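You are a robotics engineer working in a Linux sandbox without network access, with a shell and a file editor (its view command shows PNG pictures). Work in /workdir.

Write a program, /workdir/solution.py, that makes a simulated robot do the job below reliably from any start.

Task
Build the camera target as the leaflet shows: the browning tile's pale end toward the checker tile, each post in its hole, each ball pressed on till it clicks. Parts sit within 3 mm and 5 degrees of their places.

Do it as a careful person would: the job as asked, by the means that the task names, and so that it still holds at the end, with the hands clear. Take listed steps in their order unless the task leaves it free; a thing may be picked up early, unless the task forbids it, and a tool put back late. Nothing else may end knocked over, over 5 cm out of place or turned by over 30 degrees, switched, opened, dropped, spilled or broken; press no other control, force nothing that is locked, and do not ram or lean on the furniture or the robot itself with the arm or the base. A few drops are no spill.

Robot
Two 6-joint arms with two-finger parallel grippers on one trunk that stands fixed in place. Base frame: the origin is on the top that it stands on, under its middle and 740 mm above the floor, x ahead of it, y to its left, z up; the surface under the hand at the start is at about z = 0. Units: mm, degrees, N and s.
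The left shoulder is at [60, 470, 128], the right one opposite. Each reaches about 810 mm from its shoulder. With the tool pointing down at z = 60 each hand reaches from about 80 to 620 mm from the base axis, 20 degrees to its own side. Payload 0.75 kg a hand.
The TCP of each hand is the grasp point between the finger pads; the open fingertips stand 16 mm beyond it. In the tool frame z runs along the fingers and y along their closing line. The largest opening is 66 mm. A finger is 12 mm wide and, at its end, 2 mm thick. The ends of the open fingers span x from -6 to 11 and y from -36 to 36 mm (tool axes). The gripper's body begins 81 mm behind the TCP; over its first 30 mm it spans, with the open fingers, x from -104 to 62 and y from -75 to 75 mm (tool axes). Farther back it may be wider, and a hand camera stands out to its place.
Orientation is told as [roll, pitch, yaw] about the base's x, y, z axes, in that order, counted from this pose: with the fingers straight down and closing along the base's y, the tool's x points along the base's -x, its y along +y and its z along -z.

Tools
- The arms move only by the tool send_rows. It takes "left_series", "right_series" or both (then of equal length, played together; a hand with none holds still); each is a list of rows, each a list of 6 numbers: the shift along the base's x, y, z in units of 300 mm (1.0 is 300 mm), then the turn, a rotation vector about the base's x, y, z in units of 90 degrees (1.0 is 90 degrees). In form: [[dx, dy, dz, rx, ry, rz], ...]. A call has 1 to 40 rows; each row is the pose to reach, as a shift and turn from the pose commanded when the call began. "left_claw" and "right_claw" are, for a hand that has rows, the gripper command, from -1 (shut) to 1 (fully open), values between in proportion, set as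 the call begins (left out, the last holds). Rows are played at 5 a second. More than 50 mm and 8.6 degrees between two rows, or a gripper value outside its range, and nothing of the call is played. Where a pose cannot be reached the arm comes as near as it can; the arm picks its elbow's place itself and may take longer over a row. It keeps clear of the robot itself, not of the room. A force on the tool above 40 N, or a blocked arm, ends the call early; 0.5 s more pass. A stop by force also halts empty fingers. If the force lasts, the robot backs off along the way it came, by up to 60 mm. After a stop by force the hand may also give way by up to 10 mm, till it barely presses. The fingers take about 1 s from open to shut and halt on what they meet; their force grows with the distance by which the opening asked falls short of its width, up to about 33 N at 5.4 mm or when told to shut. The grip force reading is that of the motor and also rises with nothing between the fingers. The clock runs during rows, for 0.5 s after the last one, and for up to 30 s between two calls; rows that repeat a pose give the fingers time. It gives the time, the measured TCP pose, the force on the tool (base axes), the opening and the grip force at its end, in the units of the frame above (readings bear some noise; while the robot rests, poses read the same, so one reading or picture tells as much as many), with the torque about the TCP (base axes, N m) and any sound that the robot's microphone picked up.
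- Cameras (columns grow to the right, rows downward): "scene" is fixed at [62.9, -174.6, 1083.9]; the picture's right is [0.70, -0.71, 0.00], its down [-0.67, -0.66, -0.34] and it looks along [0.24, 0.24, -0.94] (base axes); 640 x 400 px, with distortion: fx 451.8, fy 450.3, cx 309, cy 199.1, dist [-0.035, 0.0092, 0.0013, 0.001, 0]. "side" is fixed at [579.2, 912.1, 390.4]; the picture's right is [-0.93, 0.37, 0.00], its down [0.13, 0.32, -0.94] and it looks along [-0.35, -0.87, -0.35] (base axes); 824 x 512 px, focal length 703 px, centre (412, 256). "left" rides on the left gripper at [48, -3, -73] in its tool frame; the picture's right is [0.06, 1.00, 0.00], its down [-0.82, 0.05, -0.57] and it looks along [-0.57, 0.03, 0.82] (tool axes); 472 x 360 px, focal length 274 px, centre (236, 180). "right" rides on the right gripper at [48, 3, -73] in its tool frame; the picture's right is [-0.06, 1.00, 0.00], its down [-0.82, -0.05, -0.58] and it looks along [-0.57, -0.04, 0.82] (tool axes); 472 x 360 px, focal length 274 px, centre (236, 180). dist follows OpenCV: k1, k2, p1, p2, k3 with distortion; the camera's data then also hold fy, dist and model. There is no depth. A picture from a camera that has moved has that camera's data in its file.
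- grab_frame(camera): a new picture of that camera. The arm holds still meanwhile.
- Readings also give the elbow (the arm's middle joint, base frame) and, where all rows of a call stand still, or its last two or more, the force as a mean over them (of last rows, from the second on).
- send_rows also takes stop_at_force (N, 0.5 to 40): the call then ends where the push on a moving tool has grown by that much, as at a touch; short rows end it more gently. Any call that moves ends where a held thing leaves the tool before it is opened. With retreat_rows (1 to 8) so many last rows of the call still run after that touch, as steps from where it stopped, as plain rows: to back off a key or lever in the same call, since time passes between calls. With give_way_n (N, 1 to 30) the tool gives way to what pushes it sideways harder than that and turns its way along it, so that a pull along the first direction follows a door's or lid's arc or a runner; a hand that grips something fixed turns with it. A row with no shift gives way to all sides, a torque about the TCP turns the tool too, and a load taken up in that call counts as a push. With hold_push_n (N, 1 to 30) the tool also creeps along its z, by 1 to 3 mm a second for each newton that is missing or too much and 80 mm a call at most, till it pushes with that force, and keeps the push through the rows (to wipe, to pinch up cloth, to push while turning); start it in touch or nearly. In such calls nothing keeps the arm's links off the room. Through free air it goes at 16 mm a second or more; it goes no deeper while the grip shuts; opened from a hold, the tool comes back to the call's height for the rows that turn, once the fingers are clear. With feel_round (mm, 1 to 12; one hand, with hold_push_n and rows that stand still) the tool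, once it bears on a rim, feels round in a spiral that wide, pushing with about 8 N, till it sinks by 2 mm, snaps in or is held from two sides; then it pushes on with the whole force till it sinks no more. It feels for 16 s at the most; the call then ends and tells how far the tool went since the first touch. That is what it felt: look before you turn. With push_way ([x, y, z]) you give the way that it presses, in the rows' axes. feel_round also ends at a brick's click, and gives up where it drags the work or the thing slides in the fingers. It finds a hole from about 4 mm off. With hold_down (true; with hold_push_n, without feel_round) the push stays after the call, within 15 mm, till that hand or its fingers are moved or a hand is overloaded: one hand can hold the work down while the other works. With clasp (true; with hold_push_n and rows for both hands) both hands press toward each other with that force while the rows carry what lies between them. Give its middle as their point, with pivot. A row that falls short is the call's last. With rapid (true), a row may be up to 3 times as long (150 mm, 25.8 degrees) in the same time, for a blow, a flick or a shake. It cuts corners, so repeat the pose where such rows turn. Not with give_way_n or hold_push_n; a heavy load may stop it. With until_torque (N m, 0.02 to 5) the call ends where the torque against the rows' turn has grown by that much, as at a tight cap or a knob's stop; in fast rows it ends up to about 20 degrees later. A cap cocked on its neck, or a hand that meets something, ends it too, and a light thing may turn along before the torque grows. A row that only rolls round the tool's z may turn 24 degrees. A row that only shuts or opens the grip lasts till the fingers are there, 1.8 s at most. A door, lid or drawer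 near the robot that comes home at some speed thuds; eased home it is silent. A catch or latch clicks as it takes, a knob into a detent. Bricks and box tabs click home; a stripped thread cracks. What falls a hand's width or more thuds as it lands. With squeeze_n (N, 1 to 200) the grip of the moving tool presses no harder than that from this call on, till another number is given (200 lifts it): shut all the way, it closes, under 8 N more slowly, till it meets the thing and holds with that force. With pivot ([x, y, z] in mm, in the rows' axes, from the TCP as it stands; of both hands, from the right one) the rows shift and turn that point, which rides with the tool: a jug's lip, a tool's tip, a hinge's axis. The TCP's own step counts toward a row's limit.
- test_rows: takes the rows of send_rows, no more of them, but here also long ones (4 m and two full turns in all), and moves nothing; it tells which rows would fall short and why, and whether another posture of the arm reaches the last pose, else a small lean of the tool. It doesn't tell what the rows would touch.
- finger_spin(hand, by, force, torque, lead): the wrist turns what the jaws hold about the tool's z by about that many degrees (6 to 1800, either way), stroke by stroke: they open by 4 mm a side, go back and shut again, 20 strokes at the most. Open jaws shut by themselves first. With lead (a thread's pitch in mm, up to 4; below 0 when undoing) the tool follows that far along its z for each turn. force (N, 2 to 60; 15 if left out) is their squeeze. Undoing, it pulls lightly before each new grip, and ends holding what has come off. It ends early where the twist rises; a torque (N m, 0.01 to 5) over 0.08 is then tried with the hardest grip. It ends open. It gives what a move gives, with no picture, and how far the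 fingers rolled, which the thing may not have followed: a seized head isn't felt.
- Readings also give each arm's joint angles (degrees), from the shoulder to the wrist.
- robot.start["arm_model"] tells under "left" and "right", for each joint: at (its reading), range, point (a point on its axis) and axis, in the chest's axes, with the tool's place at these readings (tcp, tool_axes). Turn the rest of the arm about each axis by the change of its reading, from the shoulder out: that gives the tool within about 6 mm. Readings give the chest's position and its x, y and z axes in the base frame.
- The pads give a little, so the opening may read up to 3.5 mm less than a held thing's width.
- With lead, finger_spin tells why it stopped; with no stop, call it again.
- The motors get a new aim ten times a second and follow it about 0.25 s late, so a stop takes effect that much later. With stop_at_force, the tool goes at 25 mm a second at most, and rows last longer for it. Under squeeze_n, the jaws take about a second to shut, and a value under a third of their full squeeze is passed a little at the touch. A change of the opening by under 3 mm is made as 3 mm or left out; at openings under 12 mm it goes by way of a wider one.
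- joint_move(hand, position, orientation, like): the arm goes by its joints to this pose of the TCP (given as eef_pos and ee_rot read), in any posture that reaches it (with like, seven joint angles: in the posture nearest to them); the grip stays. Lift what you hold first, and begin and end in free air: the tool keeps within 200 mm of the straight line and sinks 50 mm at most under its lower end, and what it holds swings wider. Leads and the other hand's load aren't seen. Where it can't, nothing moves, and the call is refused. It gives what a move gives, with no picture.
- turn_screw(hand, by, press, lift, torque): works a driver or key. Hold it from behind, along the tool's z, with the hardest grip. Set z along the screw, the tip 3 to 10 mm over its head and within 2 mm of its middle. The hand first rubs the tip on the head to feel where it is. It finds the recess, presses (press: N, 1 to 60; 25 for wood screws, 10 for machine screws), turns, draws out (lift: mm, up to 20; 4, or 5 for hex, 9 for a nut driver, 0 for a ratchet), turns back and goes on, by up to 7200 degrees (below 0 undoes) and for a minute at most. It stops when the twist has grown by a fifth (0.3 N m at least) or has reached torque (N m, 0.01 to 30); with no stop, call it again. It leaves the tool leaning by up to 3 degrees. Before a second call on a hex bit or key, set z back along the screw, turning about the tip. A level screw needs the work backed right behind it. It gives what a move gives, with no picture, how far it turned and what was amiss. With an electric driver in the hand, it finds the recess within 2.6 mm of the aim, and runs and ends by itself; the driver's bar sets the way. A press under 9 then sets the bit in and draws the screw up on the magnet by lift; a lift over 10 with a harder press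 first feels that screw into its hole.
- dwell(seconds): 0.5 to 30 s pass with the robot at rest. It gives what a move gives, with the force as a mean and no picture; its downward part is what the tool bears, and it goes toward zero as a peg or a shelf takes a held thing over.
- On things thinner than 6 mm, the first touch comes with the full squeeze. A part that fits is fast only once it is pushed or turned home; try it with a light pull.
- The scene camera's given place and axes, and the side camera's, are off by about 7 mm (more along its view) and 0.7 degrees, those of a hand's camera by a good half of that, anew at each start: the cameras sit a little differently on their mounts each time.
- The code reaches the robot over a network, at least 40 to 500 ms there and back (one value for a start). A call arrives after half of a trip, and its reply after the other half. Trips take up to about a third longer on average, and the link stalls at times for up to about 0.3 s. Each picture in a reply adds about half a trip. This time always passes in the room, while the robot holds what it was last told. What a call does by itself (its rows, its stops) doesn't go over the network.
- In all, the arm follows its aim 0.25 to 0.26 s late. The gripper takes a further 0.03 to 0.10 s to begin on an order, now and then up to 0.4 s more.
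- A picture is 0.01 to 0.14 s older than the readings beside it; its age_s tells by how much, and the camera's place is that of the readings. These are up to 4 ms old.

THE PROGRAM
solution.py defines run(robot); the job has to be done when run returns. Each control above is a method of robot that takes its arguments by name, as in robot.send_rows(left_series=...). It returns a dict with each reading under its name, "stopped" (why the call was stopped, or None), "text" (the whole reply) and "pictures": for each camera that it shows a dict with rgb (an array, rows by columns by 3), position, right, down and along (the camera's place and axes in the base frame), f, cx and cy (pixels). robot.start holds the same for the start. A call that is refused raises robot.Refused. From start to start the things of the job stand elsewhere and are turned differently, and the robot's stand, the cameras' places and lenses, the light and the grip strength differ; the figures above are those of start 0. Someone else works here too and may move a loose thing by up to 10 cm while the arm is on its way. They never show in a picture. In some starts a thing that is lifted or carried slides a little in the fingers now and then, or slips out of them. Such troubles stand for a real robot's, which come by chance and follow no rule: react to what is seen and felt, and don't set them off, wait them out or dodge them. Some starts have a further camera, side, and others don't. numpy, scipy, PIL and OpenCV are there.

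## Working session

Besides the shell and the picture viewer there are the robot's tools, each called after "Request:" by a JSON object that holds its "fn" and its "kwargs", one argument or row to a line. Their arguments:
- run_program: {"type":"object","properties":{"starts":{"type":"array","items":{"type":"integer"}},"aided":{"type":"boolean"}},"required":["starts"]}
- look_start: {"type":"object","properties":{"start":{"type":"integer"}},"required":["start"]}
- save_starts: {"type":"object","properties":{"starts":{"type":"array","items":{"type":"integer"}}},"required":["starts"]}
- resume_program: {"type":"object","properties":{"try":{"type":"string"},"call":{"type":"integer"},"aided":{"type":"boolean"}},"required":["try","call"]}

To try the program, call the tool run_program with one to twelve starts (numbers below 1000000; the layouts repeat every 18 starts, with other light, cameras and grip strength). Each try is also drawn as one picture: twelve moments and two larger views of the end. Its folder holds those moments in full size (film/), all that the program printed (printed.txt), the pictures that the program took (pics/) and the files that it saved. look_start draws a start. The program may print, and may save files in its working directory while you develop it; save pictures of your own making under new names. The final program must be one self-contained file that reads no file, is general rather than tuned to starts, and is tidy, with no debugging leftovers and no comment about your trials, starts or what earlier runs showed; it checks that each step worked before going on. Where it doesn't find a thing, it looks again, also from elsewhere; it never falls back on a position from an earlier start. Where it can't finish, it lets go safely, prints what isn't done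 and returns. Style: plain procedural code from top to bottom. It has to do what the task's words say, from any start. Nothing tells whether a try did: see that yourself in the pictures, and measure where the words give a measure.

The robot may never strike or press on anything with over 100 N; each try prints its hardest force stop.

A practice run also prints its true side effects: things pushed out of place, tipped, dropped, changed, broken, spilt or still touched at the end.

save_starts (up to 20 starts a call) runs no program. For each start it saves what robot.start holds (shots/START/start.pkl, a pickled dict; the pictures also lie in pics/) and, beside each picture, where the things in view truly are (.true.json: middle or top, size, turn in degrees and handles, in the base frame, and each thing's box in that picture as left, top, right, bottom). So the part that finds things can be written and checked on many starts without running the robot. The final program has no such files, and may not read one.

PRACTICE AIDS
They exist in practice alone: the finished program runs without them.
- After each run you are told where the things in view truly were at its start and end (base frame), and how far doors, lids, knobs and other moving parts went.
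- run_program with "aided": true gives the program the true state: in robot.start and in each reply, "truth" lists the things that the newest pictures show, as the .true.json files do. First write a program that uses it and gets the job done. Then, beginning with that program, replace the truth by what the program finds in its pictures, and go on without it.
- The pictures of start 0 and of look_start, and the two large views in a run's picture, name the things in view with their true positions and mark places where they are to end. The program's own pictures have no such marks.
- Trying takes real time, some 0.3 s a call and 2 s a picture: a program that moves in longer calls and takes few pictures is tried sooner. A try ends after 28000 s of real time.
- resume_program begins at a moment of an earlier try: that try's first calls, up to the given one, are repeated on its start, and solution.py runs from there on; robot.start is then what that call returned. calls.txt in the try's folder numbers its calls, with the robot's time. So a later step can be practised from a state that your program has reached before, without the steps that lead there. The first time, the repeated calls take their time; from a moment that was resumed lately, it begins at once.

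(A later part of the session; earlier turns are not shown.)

```bash
cd /workdir; ls; wc -l src/*.py dev/*.py; cat src/a_head.py src/b_math.py src/c_motion.py
```

```text
dev
pics
runs
shots
solution.py
src
start0
tmp
    56 src/a_head.py
    94 src/b_math.py
    99 src/c_motion.py
   293 src/d_fit.py
   128 src/e_room.py
   101 src/f_calib.py
    63 src/g_things.py
    78 src/h_find.py
   186 src/j_plan.py
   191 src/k_handle.py
    33 src/m_main.py
    51 dev/base.py
    44 dev/dv.py
     2 dev/ed.py
    16 dev/ef.py
    61 dev/exphead.py
    34 dev/log.py
   109 dev/platefit.py
  1322 dev/sol.py
    14 dev/tru.py
    31 dev/x1.py
    20 dev/x2.py
    71 dev/x3.py
    20 dev/x4.py
    56 dev/x5.py
  3173 total
"""Build the camera target: two tiles, five posts and five balls go onto the plate.

Each arm is calibrated on the plate with its own hand camera. Every part is then
found by fitting its outline to pictures, grasped, measured in the fingers, set in
its place and looked at again. Lengths are in mm, angles in degrees, and poses are
4 x 4 matrices in the base frame.
"""
from functools import cache, partial
from itertools import islice

import cv2
import numpy as np
from numpy.linalg import inv, norm
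from scipy import ndimage
from scipy.optimize import least_squares
from scipy.spatial.transform import Rotation

# The target as the leaflet shows it, in the frame of the plate's top face.
PLATE_HALF = (120, 85)
PLATE_HEIGHT, RIM_HEIGHT, RING_RADIUS, HOLE_RADIUS = 22, 4, 10.45, 5.1
RINGS = [(x, y) for y in (62, 12) for x in (-90, -30, 30, 90)]
POCKETS = {"checker tile": (-58, -50), "browning tile": (48, -50)}
HOLES = {"red post": (-90, 62), "blue post": (30, 62), "green post": (90, 62),
         "yellow post": (-30, 12), "purple post": (90, 12)}

# A tile's origin is the middle of its top face; the pale end lies toward -x.
TILE_HALF = {"checker tile": (35, 25), "browning tile": (48, 18)}
TILE_HEIGHT = 16

# A post's origin is under the middle of its flange; z runs toward the ball's end.
SHAFT_TOP = {"red post": 95, "blue post": 80, "green post": 65,
             "yellow post": 50, "purple post": 36.5}
FLANGE_RADIUS, FLANGE_HEIGHT, SHAFT_RADIUS = 16.5, 3.3, 8
PIN_RADIUS, PIN_LENGTH, STUD_RADIUS, STUD_LENGTH = 4, 14, 2.5, 8

# A ball's origin is its centre; its neck points along -z.
BALL_RADIUS, NECK_RADIUS, NECK_END = 12, 6, 15

# The holders that the parts came in; their origins are the middles of their top faces.
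BLOCK_HALF, STRIP_HALF = (125, 30), (120, 20)
TOPS = {"plate": PLATE_HEIGHT, "block": 20, "strip": 8, "checker tile": TILE_HEIGHT, "browning tile": TILE_HEIGHT}

PARTS = [*POCKETS, *HOLES, "ball"]

# The arms. Joints: waist, shoulder, elbow, forearm roll, wrist, tool roll.
SIDES = {"left": -1, "right": 1}
LOWEST = np.array([-150, -70, 30, -125, 22, -168])
HIGHEST = np.array([150, 66, 165, 125, 123, 168])
PARKED = np.array([0, -20, 92, 0, 110, 0.0])
FRICTION = np.array([0.18, 0.6, 0.35, 0.05, 0.05, 0.15])  # a joint's lag, degrees
STIFFNESS = np.array([2.8, 4.5, 4.0, 1.0, 1.8, 1.0])  # N m per degree
FULL_OPENING = 66


class Setback(Exception):
    """A step didn't go as planned."""


# ---------------------------------------------------------------- poses

def shift(x=0.0, y=0.0, z=0.0):
    pose = np.eye(4)
    pose[:3, 3] = x, y, z
    return pose


def turn(axis, degrees):
    i, j = {"x": (1, 2), "y": (2, 0), "z": (0, 1)}[axis]
    cos, sin = np.cos(np.radians(degrees)), np.sin(np.radians(degrees))
    pose = np.eye(4)
    pose[i, i], pose[i, j], pose[j, i], pose[j, j] = cos, -sin, sin, cos
    return pose


DOWN = turn("y", 180)  # the tool with its fingers straight down


def apply(pose, points):
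    return np.asarray(points, float) @ pose[:3, :3].T + pose[:3, 3]


def nudge(pose, step):
    """The pose shifted by step[:3] and turned about its own origin by step[3:]."""
    moved = shift(*(pose[:3, 3] + step[:3]))
    moved[:3, :3] = Rotation.from_rotvec(step[3:], degrees=True).as_matrix() @ pose[:3, :3]
    return moved


def difference(start, end):
    """The step that nudges start to end."""
    rotation = Rotation.from_matrix(end[:3, :3] @ start[:3, :3].T)
    return np.r_[end[:3, 3] - start[:3, 3], rotation.as_rotvec(degrees=True)]


def unit(vectors):
    return vectors / (norm(vectors, axis=-1, keepdims=True) + 1e-12)


def heading(vector):
    return np.degrees(np.arctan2(vector[1], vector[0]))


def lean(pose):
    """The angle between a pose's z axis and the vertical."""
    return np.degrees(np.arccos(np.clip(pose[2, 2], -1, 1)))


# ---------------------------------------------------------------- kinematics

def shoulder(side):
    return shift(60, -470 * side, 128)


def forward(side, q):
    return (shoulder(side) @ turn("z", side * q[0]) @ turn("y", q[1]) @ shift(59.6, 0, 300)
            @ turn("y", q[2]) @ shift(z=300) @ turn("z", side * q[3]) @ turn("y", q[4])
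            @ shift(z=199.7) @ turn("z", side * q[5]))


def inverse(side, pose):
    """Joints for a tool pose, elbow up; out of reach the elbow is taken as straight."""
    wrist = pose[:3, 3] - 199.7 * pose[:3, 2] - shoulder(side)[:3, 3]
    upper, kink = np.hypot(59.6, 300), heading((300, 59.6))
    bend = np.arccos(np.clip((wrist @ wrist - upper ** 2 - 300 ** 2) / (600 * upper), -1, 1))
    waist, elbow = heading(wrist), np.degrees(bend) + kink
    lift = (heading((wrist[2], norm(wrist[:2]))) - kink
            - heading((upper + 300 * np.cos(bend), 300 * np.sin(bend))))
    rest = (turn("z", waist) @ turn("y", lift + elbow)).T @ pose
    return np.array([side * waist, lift, elbow, side * heading(rest[:2, 2]), lean(rest),
                     side * heading((-rest[2, 0], rest[2, 1]))])


def hand_pose(arm, q=None):
    """Where the tool truly is at these joint readings (by default the present ones)."""
    q = arm["q"] if q is None else q
    return arm["base"] @ forward(arm["side"], q + arm["offsets"])


def joints_for(arm, pose):
    return inverse(arm["side"], inv(arm["base"]) @ pose) - arm["offsets"]


def joint_room(q):
    """Degrees left to the nearest joint limit; below zero the pose is out of reach."""
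    return min((q - LOWEST).min(), (HIGHEST - q).min())


def sag(q):
    upper, fore = np.sin(np.radians([q[1] + 11, q[1] + q[2]]))
    return np.array([0, 0.95 * upper + 0.57 * fore, 0.63 * fore, 0, 0, 0])


# ---------------------------------------------------------------- moving

def read_tool(reply, hand):
    pose = shift(*reply[hand + "_eef_pos"])
    pose[:3, :3] = Rotation.from_euler("xyz", reply[hand + "_ee_rot"], degrees=True).as_matrix()
    return pose @ DOWN


def read_camera(picture):
    pose = shift(*picture["position"])
    axes = np.array([picture["right"], picture["down"], picture["along"]]).T
    pose[:3, :3] = Rotation.from_matrix(axes).as_matrix()
    return pose


def take_readings(arm, reply):
    arm["q"] = inverse(arm["side"], read_tool(reply, arm["hand"]))
    arm["gap"] = reply[arm["hand"] + "_grip_width"]


def home(arm):
    """Park an arm by its joints, which also makes its commanded pose known."""
    pose = forward(arm["side"], PARKED)
    angles = Rotation.from_matrix((pose @ DOWN)[:3, :3]).as_euler("xyz", degrees=True)
    take_readings(arm, arm["robot"].joint_move(
        hand=arm["hand"], position=pose[:3, 3].tolist(), orientation=angles.tolist(),
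        like=np.insert(PARKED, 2, 0).tolist()))
    arm["aim"], arm["trim"] = PARKED, np.zeros(6)


def start_arm(robot, hand):
    mount = inv(read_tool(robot.start, hand)) @ read_camera(robot.start["pictures"][hand])
    arm = {"robot": robot, "hand": hand, "side": SIDES[hand], "base": np.eye(4), "offsets": np.zeros(6),
           "mount": mount, "camera": mount, "table": None, "held": None, "clicked": False}
    home(arm)
    return arm


def between(side, start, end, mm, degrees):
    """Even steps in the joints from start to end, none longer than mm or degrees."""
    count = 1
    while True:
        path = np.linspace(start, end, count + 1)
        poses = [forward(side, q) for q in path]
        steps = np.array([difference(a, b) for a, b in zip(poses, poses[1:])])
        excess = max(norm(steps[:, :3], axis=1).max() / mm, norm(steps[:, 3:], axis=1).max() / degrees)
        if excess <= 1:
            return list(path[1:])
        count = int(count * excess) + 1


def send(arm, aims, opening=None):
    """Play joint aims as rows. Returns the last reply."""
    hand, side = arm["hand"], arm["side"]
    rows = []
    for start, end in zip([arm["aim"]] + aims, aims):
        rows += between(side, start, end, 49, 8.4)
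    claw = {} if opening is None else {hand + "_claw": float(2 * opening / FULL_OPENING - 1)}
    for first in range(0, len(rows), 40):
        origin, part = forward(side, arm["aim"]), rows[first:first + 40]
        series = [(difference(origin, forward(side, q)) / np.repeat([300, 90], 3)).tolist() for q in part]
        reply = arm["robot"].send_rows(**{hand + "_series": series}, **claw)
        take_readings(arm, reply)
        arm["clicked"] |= "snap" in str(reply.get("heard"))
        trouble = reply["stopped"] or ("out of reach" in reply["text"] and "a pose was out of reach")
        arm["aim"] = arm["q"] if trouble else part[-1]
        if trouble:
            raise Setback(f"the {hand} arm stopped: {trouble}")
    return reply


def follow(arm, path, opening=None, push=0):
    """Take the joints along a path, leading them by their friction, their sag and a push (N) downward."""
    heights = [forward(arm["side"], path[-1] + step)[2, 3] for step in np.r_[np.eye(6), -np.eye(6)]]
    levers = np.degrees(np.subtract(heights[:6], heights[6:]) / 2) / 1000
    aims, stuck, way = [], arm["q"], np.zeros(6)
    for q in path:
        moves = abs(q - stuck) > 0.04
        way, stuck = np.where(moves, np.sign(q - stuck), way), np.where(moves, q, stuck)
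        aims.append(q + FRICTION * way - sag(q) + arm["trim"] - push * levers / STIFFNESS)
    return send(arm, aims + aims[-1:], opening)


def straight(arm, start, end, mm):
    """Joints along a straight line of the tool, in steps of about mm."""
    step = difference(start, end)
    count = int(max(norm(step[:3]) / mm, norm(step[3:]) / 7)) + 1
    return [joints_for(arm, nudge(start, step * k / count)) for k in range(1, count + 1)]


def settle(arm, pose, tolerance, tries=4):
    """Bring the tool to a nearby pose, trimming the joints by what they miss."""
    for _ in range(tries):
        follow(arm, straight(arm, hand_pose(arm), pose, 6))
        arm["trim"] = (arm["trim"] + 0.35 * (joints_for(arm, pose) - arm["q"])).clip(-0.5, 0.5)
        if norm(difference(hand_pose(arm), pose) * [1, 1, 0.6, 0.6, 0.6, 0.6]) < tolerance:
            break
```

```bash
cd /workdir; cat src/d_fit.py src/e_room.py
```

```text
# ---------------------------------------------------------------- pictures

def look(arm):
    picture = arm["robot"].grab_frame(camera=arm["hand"])["pictures"][arm["hand"]]
    arm["q"] = inverse(arm["side"], read_camera(picture) @ inv(arm["mount"]))
    return {"arm": arm, "q": arm["q"], "gap": arm["gap"], "held": arm["held"], "rgb": np.float32(picture["rgb"]),
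            "f": picture["f"], "centre": np.array([picture["cx"], picture["cy"]]) - 0.5}


def camera_pose(view):
    return hand_pose(view["arm"], view["q"]) @ view["arm"]["camera"]


def project(view, points):
    """Pixels of points that are given in the camera's frame."""
    return view["f"] * points[..., :2] / np.maximum(points[..., 2:], 1) + view["centre"]


def sample(image, pixels, border=cv2.BORDER_REPLICATE):
    return cv2.remap(image, np.float32(pixels), None, cv2.INTER_LINEAR, borderMode=border)


def cover(view, mask, points, margin=0):
    """Mark the convex hull of points, given in the camera's frame, in a mask."""
    hull = cv2.convexHull(np.int32(project(view, points).clip(-9000, 9000).round()))
    cv2.fillConvexPoly(mask, hull, 1)
    if margin:
        cv2.polylines(mask, [hull], True, 1, 2 * margin)


def finger_mask(view, margin=3):
    """The pixels that the hand's own fingers hide."""
    mask = np.zeros(view["rgb"].shape[:2], np.uint8)
    blade = [(-1.6, 0, 16), (8.5, 0, 16), (8.5, 2, 16), (-25, 6.5, -50), (-25, 30, -50),
             (17, 20, -27), (17, 3, -27)]
    knuckle = [(x, y, z) for x, z in ((24.5, -38), (29, -47), (29, -65), (-25, -65)) for y in (6, 28)]
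    for sign in (-1, 1):
        for part in (blade, knuckle):
            points = (np.array(part) + [0, view["gap"] / 2, 0]) * [1, sign, 1]
            cover(view, mask, apply(inv(view["arm"]["camera"]), points), margin)
    return mask


# ---------------------------------------------------------------- outlines
# An outline is a list of rows: a point, the edge's direction there, and the way to
# the side that shows more of the thing's tint. It depends on where the eye is.

GREY, BLUISH = np.full(3, 1 / 3), np.array([-0.5, -0.5, 1])


def edge(start, end, toward, spacing=3.0):
    start, end = np.array(start, float), np.array(end, float)
    count = max(int(norm(end - start) / spacing), 2)
    points = np.linspace(start, end, 2 * count + 1)[1::2]
    return np.hstack([points, np.tile(np.r_[unit(end - start), toward], (count, 1))])


def circle(centre, radius, count, axes=np.eye(3)):
    angles = np.linspace(0, 2 * np.pi, count, endpoint=False)[:, None]
    out = np.cos(angles) * axes[0] + np.sin(angles) * axes[1]
    return np.hstack([centre + radius * out, np.cross(axes[2], out), -out])


def reverse(outline):
    return outline * np.repeat([1, 1, -1], 3)


def rectangle(half_x, half_y):
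    """The four sides of a rectangle as start, end and outward direction."""
    corners = np.array([(1, -1, 0), (1, 1, 0), (-1, 1, 0), (-1, -1, 0), (1, -1, 0)])
    return [(a * [half_x, half_y, 0], b * [half_x, half_y, 0], (a + b) / 2)
            for a, b in zip(corners, corners[1:])]


def top_edges(eye, half):
    """The edges of a box's top face, at z = 0, that stand out against the table."""
    return np.vstack([edge(start, end, out, 5) for start, end, out in rectangle(*half) if (eye - start) @ out <= 0])


def finger_outline(gap):
    edges = []
    for sign in (-1, 1):
        def at(x, y, z):
            return x, sign * (gap / 2 + y), z
        edges += [edge(at(7, -0.1, 16), at(0, -0.1, 16), (0, -sign, 0), 0.7),
                  edge(at(-1.6, -0.1, 16), at(-14.3, 3.5, -19), (0, -sign, 0), 1.5),
                  edge(at(8.3, 2, 16), at(12.4, 10.5, -4), (1, 0, 0.5), 1)]
    return np.vstack(edges)


def plate_outline(eye):
    """The plate's edges, the white rings round its holes and the white rims of its pockets."""
    edges = [top_edges(eye, PLATE_HALF)]
    for x, y in RINGS:
        edges += [circle((x, y, 0.1), RING_RADIUS, 24), reverse(circle((x, y, 0.1), HOLE_RADIUS, 12))]
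    for name, (x, y) in POCKETS.items():
        for start, end, out in rectangle(*TILE_HALF[name]):
            rod = np.array([x, y, RIM_HEIGHT - 0.4]) + 2 * out
            across = unit(np.cross(end - start, eye - start - rod))
            for side in (across, -across):
                edges.append(edge(start + rod + 1.2 * side, end + rod + 1.2 * side, -side, 5))
    return np.vstack(edges)


def checker_outline(eye):
    edges = []
    for i in range(7):
        for j in range(5):
            if (i + j) % 2:
                centre = np.array([10 * i - 30, 10 * j - 20, 0])
                edges += [edge(centre + 0.8 * start + out, centre + 0.8 * end + out, out)
                          for start, end, out in rectangle(5, 5)]
    return np.vstack(edges)


def browning_outline(eye):
    """The white border and the steps between the five shades."""
    half_x, half_y = np.array(TILE_HALF["browning tile"]) - 2
    edges = [edge(start, end, out) for start, end, out in rectangle(half_x, half_y)]
    edges += [edge((x, -half_y, 0), (x, half_y, 0), (-1, 0, 0)) for x in np.linspace(-half_x, half_x, 6)[1:-1]]
    return np.vstack(edges)


def post_cylinders(name):
    """Flange, shaft, pin and stud, each as radius, lowest and highest z."""
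    top = SHAFT_TOP[name]
    return [(FLANGE_RADIUS, 0, FLANGE_HEIGHT), (SHAFT_RADIUS, FLANGE_HEIGHT, top),
            (PIN_RADIUS, -PIN_LENGTH, 0), (STUD_RADIUS, top, top + STUD_LENGTH)]


def pierced(eye, points, radius, low, high):
    """Whether the lines of sight through the points meet a cylinder about the z axis."""
    rays = points - eye + 1e-9
    near, far = np.sort((np.array([[low], [high]]) - eye[2]) / rays[:, 2], axis=0)
    nearest = np.clip(-(rays[:, :2] @ eye[:2]) / (rays[:, :2] ** 2).sum(axis=1), near, far)
    return norm(eye[:2] + nearest[:, None] * rays[:, :2], axis=1) < radius


def post_outline(name, eye):
    """The silhouette of a post's coloured part."""
    cylinders, edges = post_cylinders(name), []
    for radius, low, high in cylinders[:2]:
        edges += [circle((0, 0, z), radius, int(4 * radius)) for z in (low, high)]
        graze = np.degrees(np.arccos(min(radius / norm(eye[:2]), 1)))
        for angle in heading(eye) + np.array([-graze, graze]):
            out = radius * turn("z", angle)[:3, 0]
            edges.append(edge(out + [0, 0, low], out + [0, 0, high], -out, 2))
    outline = np.vstack(edges)
    for radius, low, high in cylinders:
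        outline = outline[~pierced(eye, outline[:, :3], radius - 0.01, low + 0.01, high - 0.01)]
    inside = np.clip(outline[:, 2], FLANGE_HEIGHT / 2, SHAFT_TOP[name] - 5)[:, None] * [0, 0, 1]
    outline[:, 6:] = unit(inside - outline[:, :3])
    return outline


def ball_outline(eye):
    sight, sine = unit(eye), BALL_RADIUS / norm(eye)
    across = unit(np.cross(sight, [0.01, 0.02, 1]))
    return circle(BALL_RADIUS * sine * sight, BALL_RADIUS * np.sqrt(1 - sine ** 2), 48,
                  [across, np.cross(sight, across), sight])


# A shape is an outline, the mix of colours that rises across it, and the least such rise.
# With two mixes, a change of either in any direction counts.
SHAPES = {"plate": (plate_outline, GREY, 0.025),
          "checker tile": (checker_outline, GREY, 0.06),
          "browning tile": (browning_outline, np.array([0, 0.4, 0.6]), 0.02),
          "block": (lambda eye: reverse(top_edges(eye, BLOCK_HALF)), np.array([1, -0.5, -0.5]), 0.015),
          "strip": (lambda eye: top_edges(eye, STRIP_HALF), GREY, 0.025),
          "ball": (ball_outline, np.c_[GREY, 3 * BLUISH], 0.015)}
TINTS = {"red post": (1, -0.7, -0.3), "blue post": (-0.7, -0.3, 1), "green post": (-0.7, 1, -0.3),
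         "yellow post": (0.4, 0.6, -1), "purple post": (0.2, -1, 0.8)}
SHAPES.update({name: (partial(post_outline, name), np.array(tint), 0.015) for name, tint in TINTS.items()})


# ---------------------------------------------------------------- fitting

def find_edges(view, tint, pixels, normals, reach):
    """How far along each normal the tint rises most, and how steeply."""
    steps = np.arange(-reach - 3, reach + 3.1, 0.5)
    line = pixels[:, None] + steps[:, None] * normals[:, None]
    beside = (normals[:, ::-1] * [1, -1])[:, None]
    colours = sum(sample(view["rgb"], line + k * beside) for k in (-1, 0, 1)) / 3 / view["arm"]["table"]
    rise = 2 * ndimage.gaussian_filter1d(colours @ tint, max(1.5, reach / 4), axis=1, order=1)
    if tint.ndim == 2:
        rise = norm(rise, axis=2)
    peak = (rise >= ndimage.maximum_filter1d(rise, 3, axis=1)) & (abs(steps) <= reach)
    best = np.argmax(peak * rise * np.exp(-0.3 * (steps / reach) ** 2), axis=1)
    rows = np.arange(len(best))
    # The exact place is taken in linear light, where blur doesn't shift an edge.
    slope = norm(ndimage.gaussian_filter1d(colours ** 2.2, 1.2, axis=1, order=1), axis=2)
    slope *= abs(steps - steps[best, None]) <= 1.5
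    weight = np.maximum(slope - 0.5 * slope.max(axis=1, keepdims=True), 0) + 1e-12
    return weight @ steps / weight.sum(axis=1), (peak * rise)[rows, best]


def fit(view, camera, shape, pose, spread, mask=None, reaches=(8, 4, 2, 2)):
    """Move a pose, within its spread, till the shape's outline lies on the picture's edges.

    Returns the pose, the share of the visible outline that was matched, the share of
    the outline that is visible, and the information matrix of the result.
    """
    outline_from, tint, least = shape
    to_camera, prior, firmness = inv(camera), pose, 1 / np.square(spread)
    size = np.array(view["rgb"].shape[1::-1])
    for reach in reaches:
        outline = outline_from(apply(inv(pose), camera[:3, 3]))
        total = len(outline)
        pixels = project(view, apply(to_camera @ pose, outline[:, :3]))
        visible = ((pixels > 3) & (pixels < size - 4)).all(axis=1)
        if mask is not None:
            columns, rows = np.int32(pixels[visible].round()).T
            visible[visible] = mask[rows, columns] == 0
        if visible.sum() < 12:
            return {"pose": prior, "match": 0.0, "seen": 0.0, "information": np.diag(firmness)}
        outline, pixels = outline[visible], pixels[visible]
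        along, toward = (project(view, apply(to_camera @ pose, outline[:, :3] + 0.1 * way)) - pixels
                         for way in (outline[:, 3:6], outline[:, 6:]))
        normals = unit(along[:, ::-1] * [1, -1])
        normals *= np.where((normals * toward).sum(axis=1, keepdims=True) < 0, -1, 1)
        offsets, strength = find_edges(view, tint, pixels, normals, reach)
        goals = (pixels * normals).sum(axis=1) + offsets
        for tolerance in np.array([0.6, 0.4, 0.3, 0.2, 0.2]) * reach:
            arms = outline[:, :3] @ pose[:3, :3].T
            points = apply(to_camera, arms + pose[:3, 3])
            pixels = project(view, points)
            errors = (pixels * normals).sum(axis=1) - goals
            depthwise = -((pixels - view["centre"]) * normals).sum(axis=1)
            pull = np.c_[view["f"] * normals, depthwise] / points[:, 2:] @ to_camera[:3, :3]
            jacobian = np.hstack([pull, np.radians(np.cross(arms, pull))])
            weights = (strength > least) / (1 + (errors / tolerance) ** 2) ** 2 / (0.3 * reach) ** 2
            information = jacobian.T * weights @ jacobian + np.diag(firmness)
            gradient = jacobian.T @ (weights * errors) + firmness * difference(prior, pose)
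            pose = nudge(pose, -np.linalg.solve(information, gradient))
    match = np.mean((strength > least) & (abs(errors) < 0.8))
    return {"pose": pose, "match": match, "seen": len(outline) / total, "information": information, "errors": errors[strength > least], "dbg": (pixels, errors, strength > least)}


def best_fit(view, camera, name, pose, spread, mask):
    """A fit that looks near the expected outline first, and farther only if that matches badly."""
    fits = []
    for reaches in ((5, 3, 2, 2), (16, 8, 4, 2, 2), (32, 16, 8, 4, 2, 2)):
        fits.append(fit(view, camera, SHAPES[name], pose, spread, mask, reaches))
        if fits[-1]["match"] > 0.88:
            break
    return max(fits, key=lambda result: result["match"] * min(result["seen"], fits[0]["seen"] or 1))


# ---------------------------------------------------------------- searching

MAP_CORNER, MAP_END, MAP_STEP = np.array([-80, -720]), (760, 780), 2.5


def colours_at(views, points):
    """The colours at a grid of points, mostly from near and steep views; NaN where none shows them."""
    total, weights = 0, 0
    for view in views:
        inner = cv2.distanceTransform(np.pad(1 - view["mask"], 1), cv2.DIST_L1, 3)[1:-1, 1:-1]
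        camera = camera_pose(view)
        seen = np.float32(apply(inv(camera), points))
        layers = sample(np.dstack([view["rgb"] / view["arm"]["table"], (inner - 1).clip(0, 30)]),
                        project(view, seen), cv2.BORDER_CONSTANT)
        nearness = 300 * (camera[2, 3] - points[..., 2:]) ** 2 / norm(seen, axis=-1, keepdims=True) ** 3
        weight = layers[..., 3:] * nearness ** 8
        total, weights = total + weight * layers[..., :3], weights + weight
    return total / np.where(weights > 0, weights, np.nan)


def top_view(views, height):
    """A map of the table's colours as they would lie on a level plane."""
    x, y = np.meshgrid(*(np.arange(low, high, MAP_STEP) for low, high in zip(MAP_CORNER, MAP_END)))
    return colours_at(views, np.dstack([x, y, np.full(x.shape, height)]))


def search_map(colours, name, rest, yaws, count):
    """The likeliest poses of a thing on a map: its rest pose, shifted and turned by one of the yaws."""
    outline_from, tint, _ = SHAPES[name]
    feature = np.tanh(2 * colours @ (BLUISH if name == "ball" else tint))
    slopes = [cv2.GaussianBlur(np.float32(np.nan_to_num(slope)), (0, 0), 1) for slope in np.gradient(feature)[::-1]]
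    outline, scores = outline_from(apply(inv(rest), (1, 0, 1e4))), []
    half = int(norm(outline[:, :3], axis=1).max() / MAP_STEP) + 2
    for yaw in yaws:
        spin = turn("z", yaw) @ rest
        columns, rows = np.int32((apply(spin, outline[:, :3])[:, :2] / MAP_STEP).round()).T + half
        kernels = np.zeros((2 * half + 1, 2 * half + 1, 2), np.float32)
        np.add.at(kernels, (rows, columns), unit(outline[:, 6:] @ spin[:2, :3].T))
        scores.append(sum(cv2.filter2D(slope, -1, kernels[..., axis]) for axis, slope in enumerate(slopes)))
    best, which = np.max(scores, axis=0), np.argmax(scores, axis=0)
    peaks = np.argwhere(best == ndimage.maximum_filter(best, 9))
    peaks = peaks[np.argsort(-best[tuple(peaks.T)])[:count]]
    return [shift(*(MAP_CORNER + MAP_STEP * peak[::-1])) @ turn("z", yaws[which[tuple(peak)]]) @ rest for peak in peaks]


# ---------------------------------------------------------------- keeping clear
# A solid is a pose, half sizes in x and y, a corner radius, its lowest and highest z,
# and the margin that the hand keeps from it.

def solid(pose, half_x, half_y, radius, low, high, margin):
    return np.r_[inv(pose)[:3].ravel(), half_x, half_y, radius, low, high, margin]


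def block_points(low, high, spacing):
    """Points on the surface of a box."""
    axes = [np.linspace(a, b, int((b - a) / spacing) + 2) for a, b in zip(low, high)]
    points = np.stack(np.meshgrid(*axes), axis=-1).reshape(-1, 3)
    return points[((points == low) | (points == high)).any(axis=1)]


BODY = np.vstack([block_points((-22, -75, -105), (22, 75, -81), 16),
                  block_points((-104, -24, -135), (-60, 24, -93), 16),
                  block_points((42, -12, -88), (62, 12, -68), 16),
                  block_points((-40, -35, -230), (35, 35, -115), 25)])


@cache
def hand_points(gap):
    """Points on the gripper, in the tool's frame."""
    depths = [-81, -42, -20, 0, 16]
    parts = [BODY]
    for z in np.linspace(-72, 16, 12):
        back, front, thick = (np.interp(z, depths, sizes) for sizes in
                              ([-22, -25, -16, -8, -2], [24, 30, 23, 14, 9], [27, 27, 21, 10, 2.5]))
        blade = block_points((back, gap / 2, z), (front, gap / 2 + thick, z), 15)[::2]
        parts += [blade, blade * [1, -1, 1]]
    return np.vstack(parts)


def loaded_hand(arm, gap):
    """Points on the gripper and on what it holds."""
    points, held = hand_points(round(gap)), arm["held"]
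    return np.vstack([points, apply(held["in_hand"], thing_points(held))]) if held else points


def corner_distance(a, b):
    return np.sqrt(np.maximum(a, 0) ** 2 + np.maximum(b, 0) ** 2) + np.minimum(np.maximum(a, b), 0)


def distances(points, solids):
    """Each point's distance from each solid, less the solid's margin."""
    frames = solids[:, :12].reshape(-1, 3, 4)
    half_x, half_y, radius, low, high, margin = solids[:, 12:].T[..., None]
    x, y, z = (frames[:, :, :3] @ points.T + frames[:, :, 3:]).transpose(1, 0, 2)
    side = corner_distance(abs(x) - half_x, abs(y) - half_y) - radius
    return corner_distance(side, np.maximum(low - z, z - high)) - margin


def clearance(points, solids):
    """The least distance between points and solids; all beyond 40 mm counts the same."""
    middle = points.mean(axis=0, keepdims=True)
    near = distances(middle, solids)[:, 0] < norm(points - middle, axis=1).max() + 40
    return distances(points, solids[near]).min(initial=40)


TABLE = solid(np.eye(4), 0, 0, 5000, -500, 0, 2)
UNEXPLORED = np.array([solid(np.eye(4), 0, 0, 5000, -500, 130, 0),
                       solid(shift(470, 0, 130) @ turn("y", 36), 0, 700, 10, -100, 170, 10)])
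ROBOT = np.array([solid(np.eye(4), 0, 0, 30, 0, 75, 25), solid(turn("y", -13), 0, 0, 25, 0, 900, 15)]
                 + [solid(shift(60, y), 6, 6, 94, 0, 76, 14) for y in (-470, 470)])


def room_at(arm, q, points, solids):
    """The clearance of the hand, given by its points, from the solids and the robot itself."""
    return min(clearance(apply(hand_pose(arm, q), points), solids),
               clearance(apply(forward(arm["side"], q), points), ROBOT))


def raised(arm, q, level):
    """Joints with the tool lifted to a level, and drawn in as far as reach demands."""
    pose = hand_pose(arm, q)
    rise = level - pose[2, 3]
    inward = unit(shoulder(arm["side"])[:2, 3] - pose[:2, 3])
    for pull in range(0, 250, 10) if rise > 0 else ():
        lifted = joints_for(arm, shift(*(pull * inward), rise) @ pose)
        if lifted[2] > LOWEST[2]:
            lifted[5] = q[5] + (lifted[5] - q[5] + 180) % 360 - 180
            return lifted.clip(LOWEST - 4, HIGHEST + 2)
    return q


def travel(arm, goal, solids, opening=None):
    """Go to the goal's joints by the lowest way that passes everything with room to spare."""
    side = arm["side"]
    points = loaded_hand(arm, max(arm["gap"], opening or 0))
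    best = None
    for level in (0, 70, 100, 130, 160, 200, 250, 320):
        corners = [arm["q"], raised(arm, arm["q"], level), raised(arm, goal, level), goal]
        legs = [(a, b, mm) for a, b, mm in zip(corners, corners[1:], (25, 44, 25)) if a is not b]
        dense = [arm["q"]] + [q for a, b, _ in legs for q in between(side, a, b, 15, 6)]
        poses = [hand_pose(arm, q) for q in dense]
        room = np.array([room_at(arm, q, points, solids) for q in dense])
        gone = np.cumsum([0] + [norm(a[:3, 3] - b[:3, 3]) for a, b in zip(poses, poses[1:])])
        wanted = np.minimum(np.minimum(room[0] + 0.2 * gone, room[-1] + 0.2 * (gone[-1] - gone)) - 3, 20)
        slack = (room - wanted).min()
        if best is None or slack > best[0]:
            best = slack, legs
        if slack >= 0:
            break
    path = [q for a, b, mm in best[1] for q in between(side, a, b, mm, 7.6)]
    arm["trim"] = arm["trim"] / 2
    return follow(arm, path, opening)


def facing(azimuth, tilt):
    """The tool's orientation with its fingers leaning by tilt toward the azimuth."""
    return turn("z", azimuth) @ turn("y", -tilt) @ DOWN


def viewpoints(arm, point, distance, solids, tilts=(0, -15, 15, 30)):
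    """Joints from which the hand camera sees a point just above the fingertips."""
    ahead = arm["camera"][:3, 3] + distance * turn("y", -17)[:3, 2]
    points = loaded_hand(arm, FULL_OPENING)
    found = []
    for tilt in tilts:
        for azimuth in range(0, 360, 20):
            pose = shift(*point) @ facing(azimuth, tilt) @ shift(*-ahead)
            q = joints_for(arm, pose)
            if joint_room(q) > 0 and room_at(arm, q, points, solids) > 15:
                found.append(q)
    return found
```

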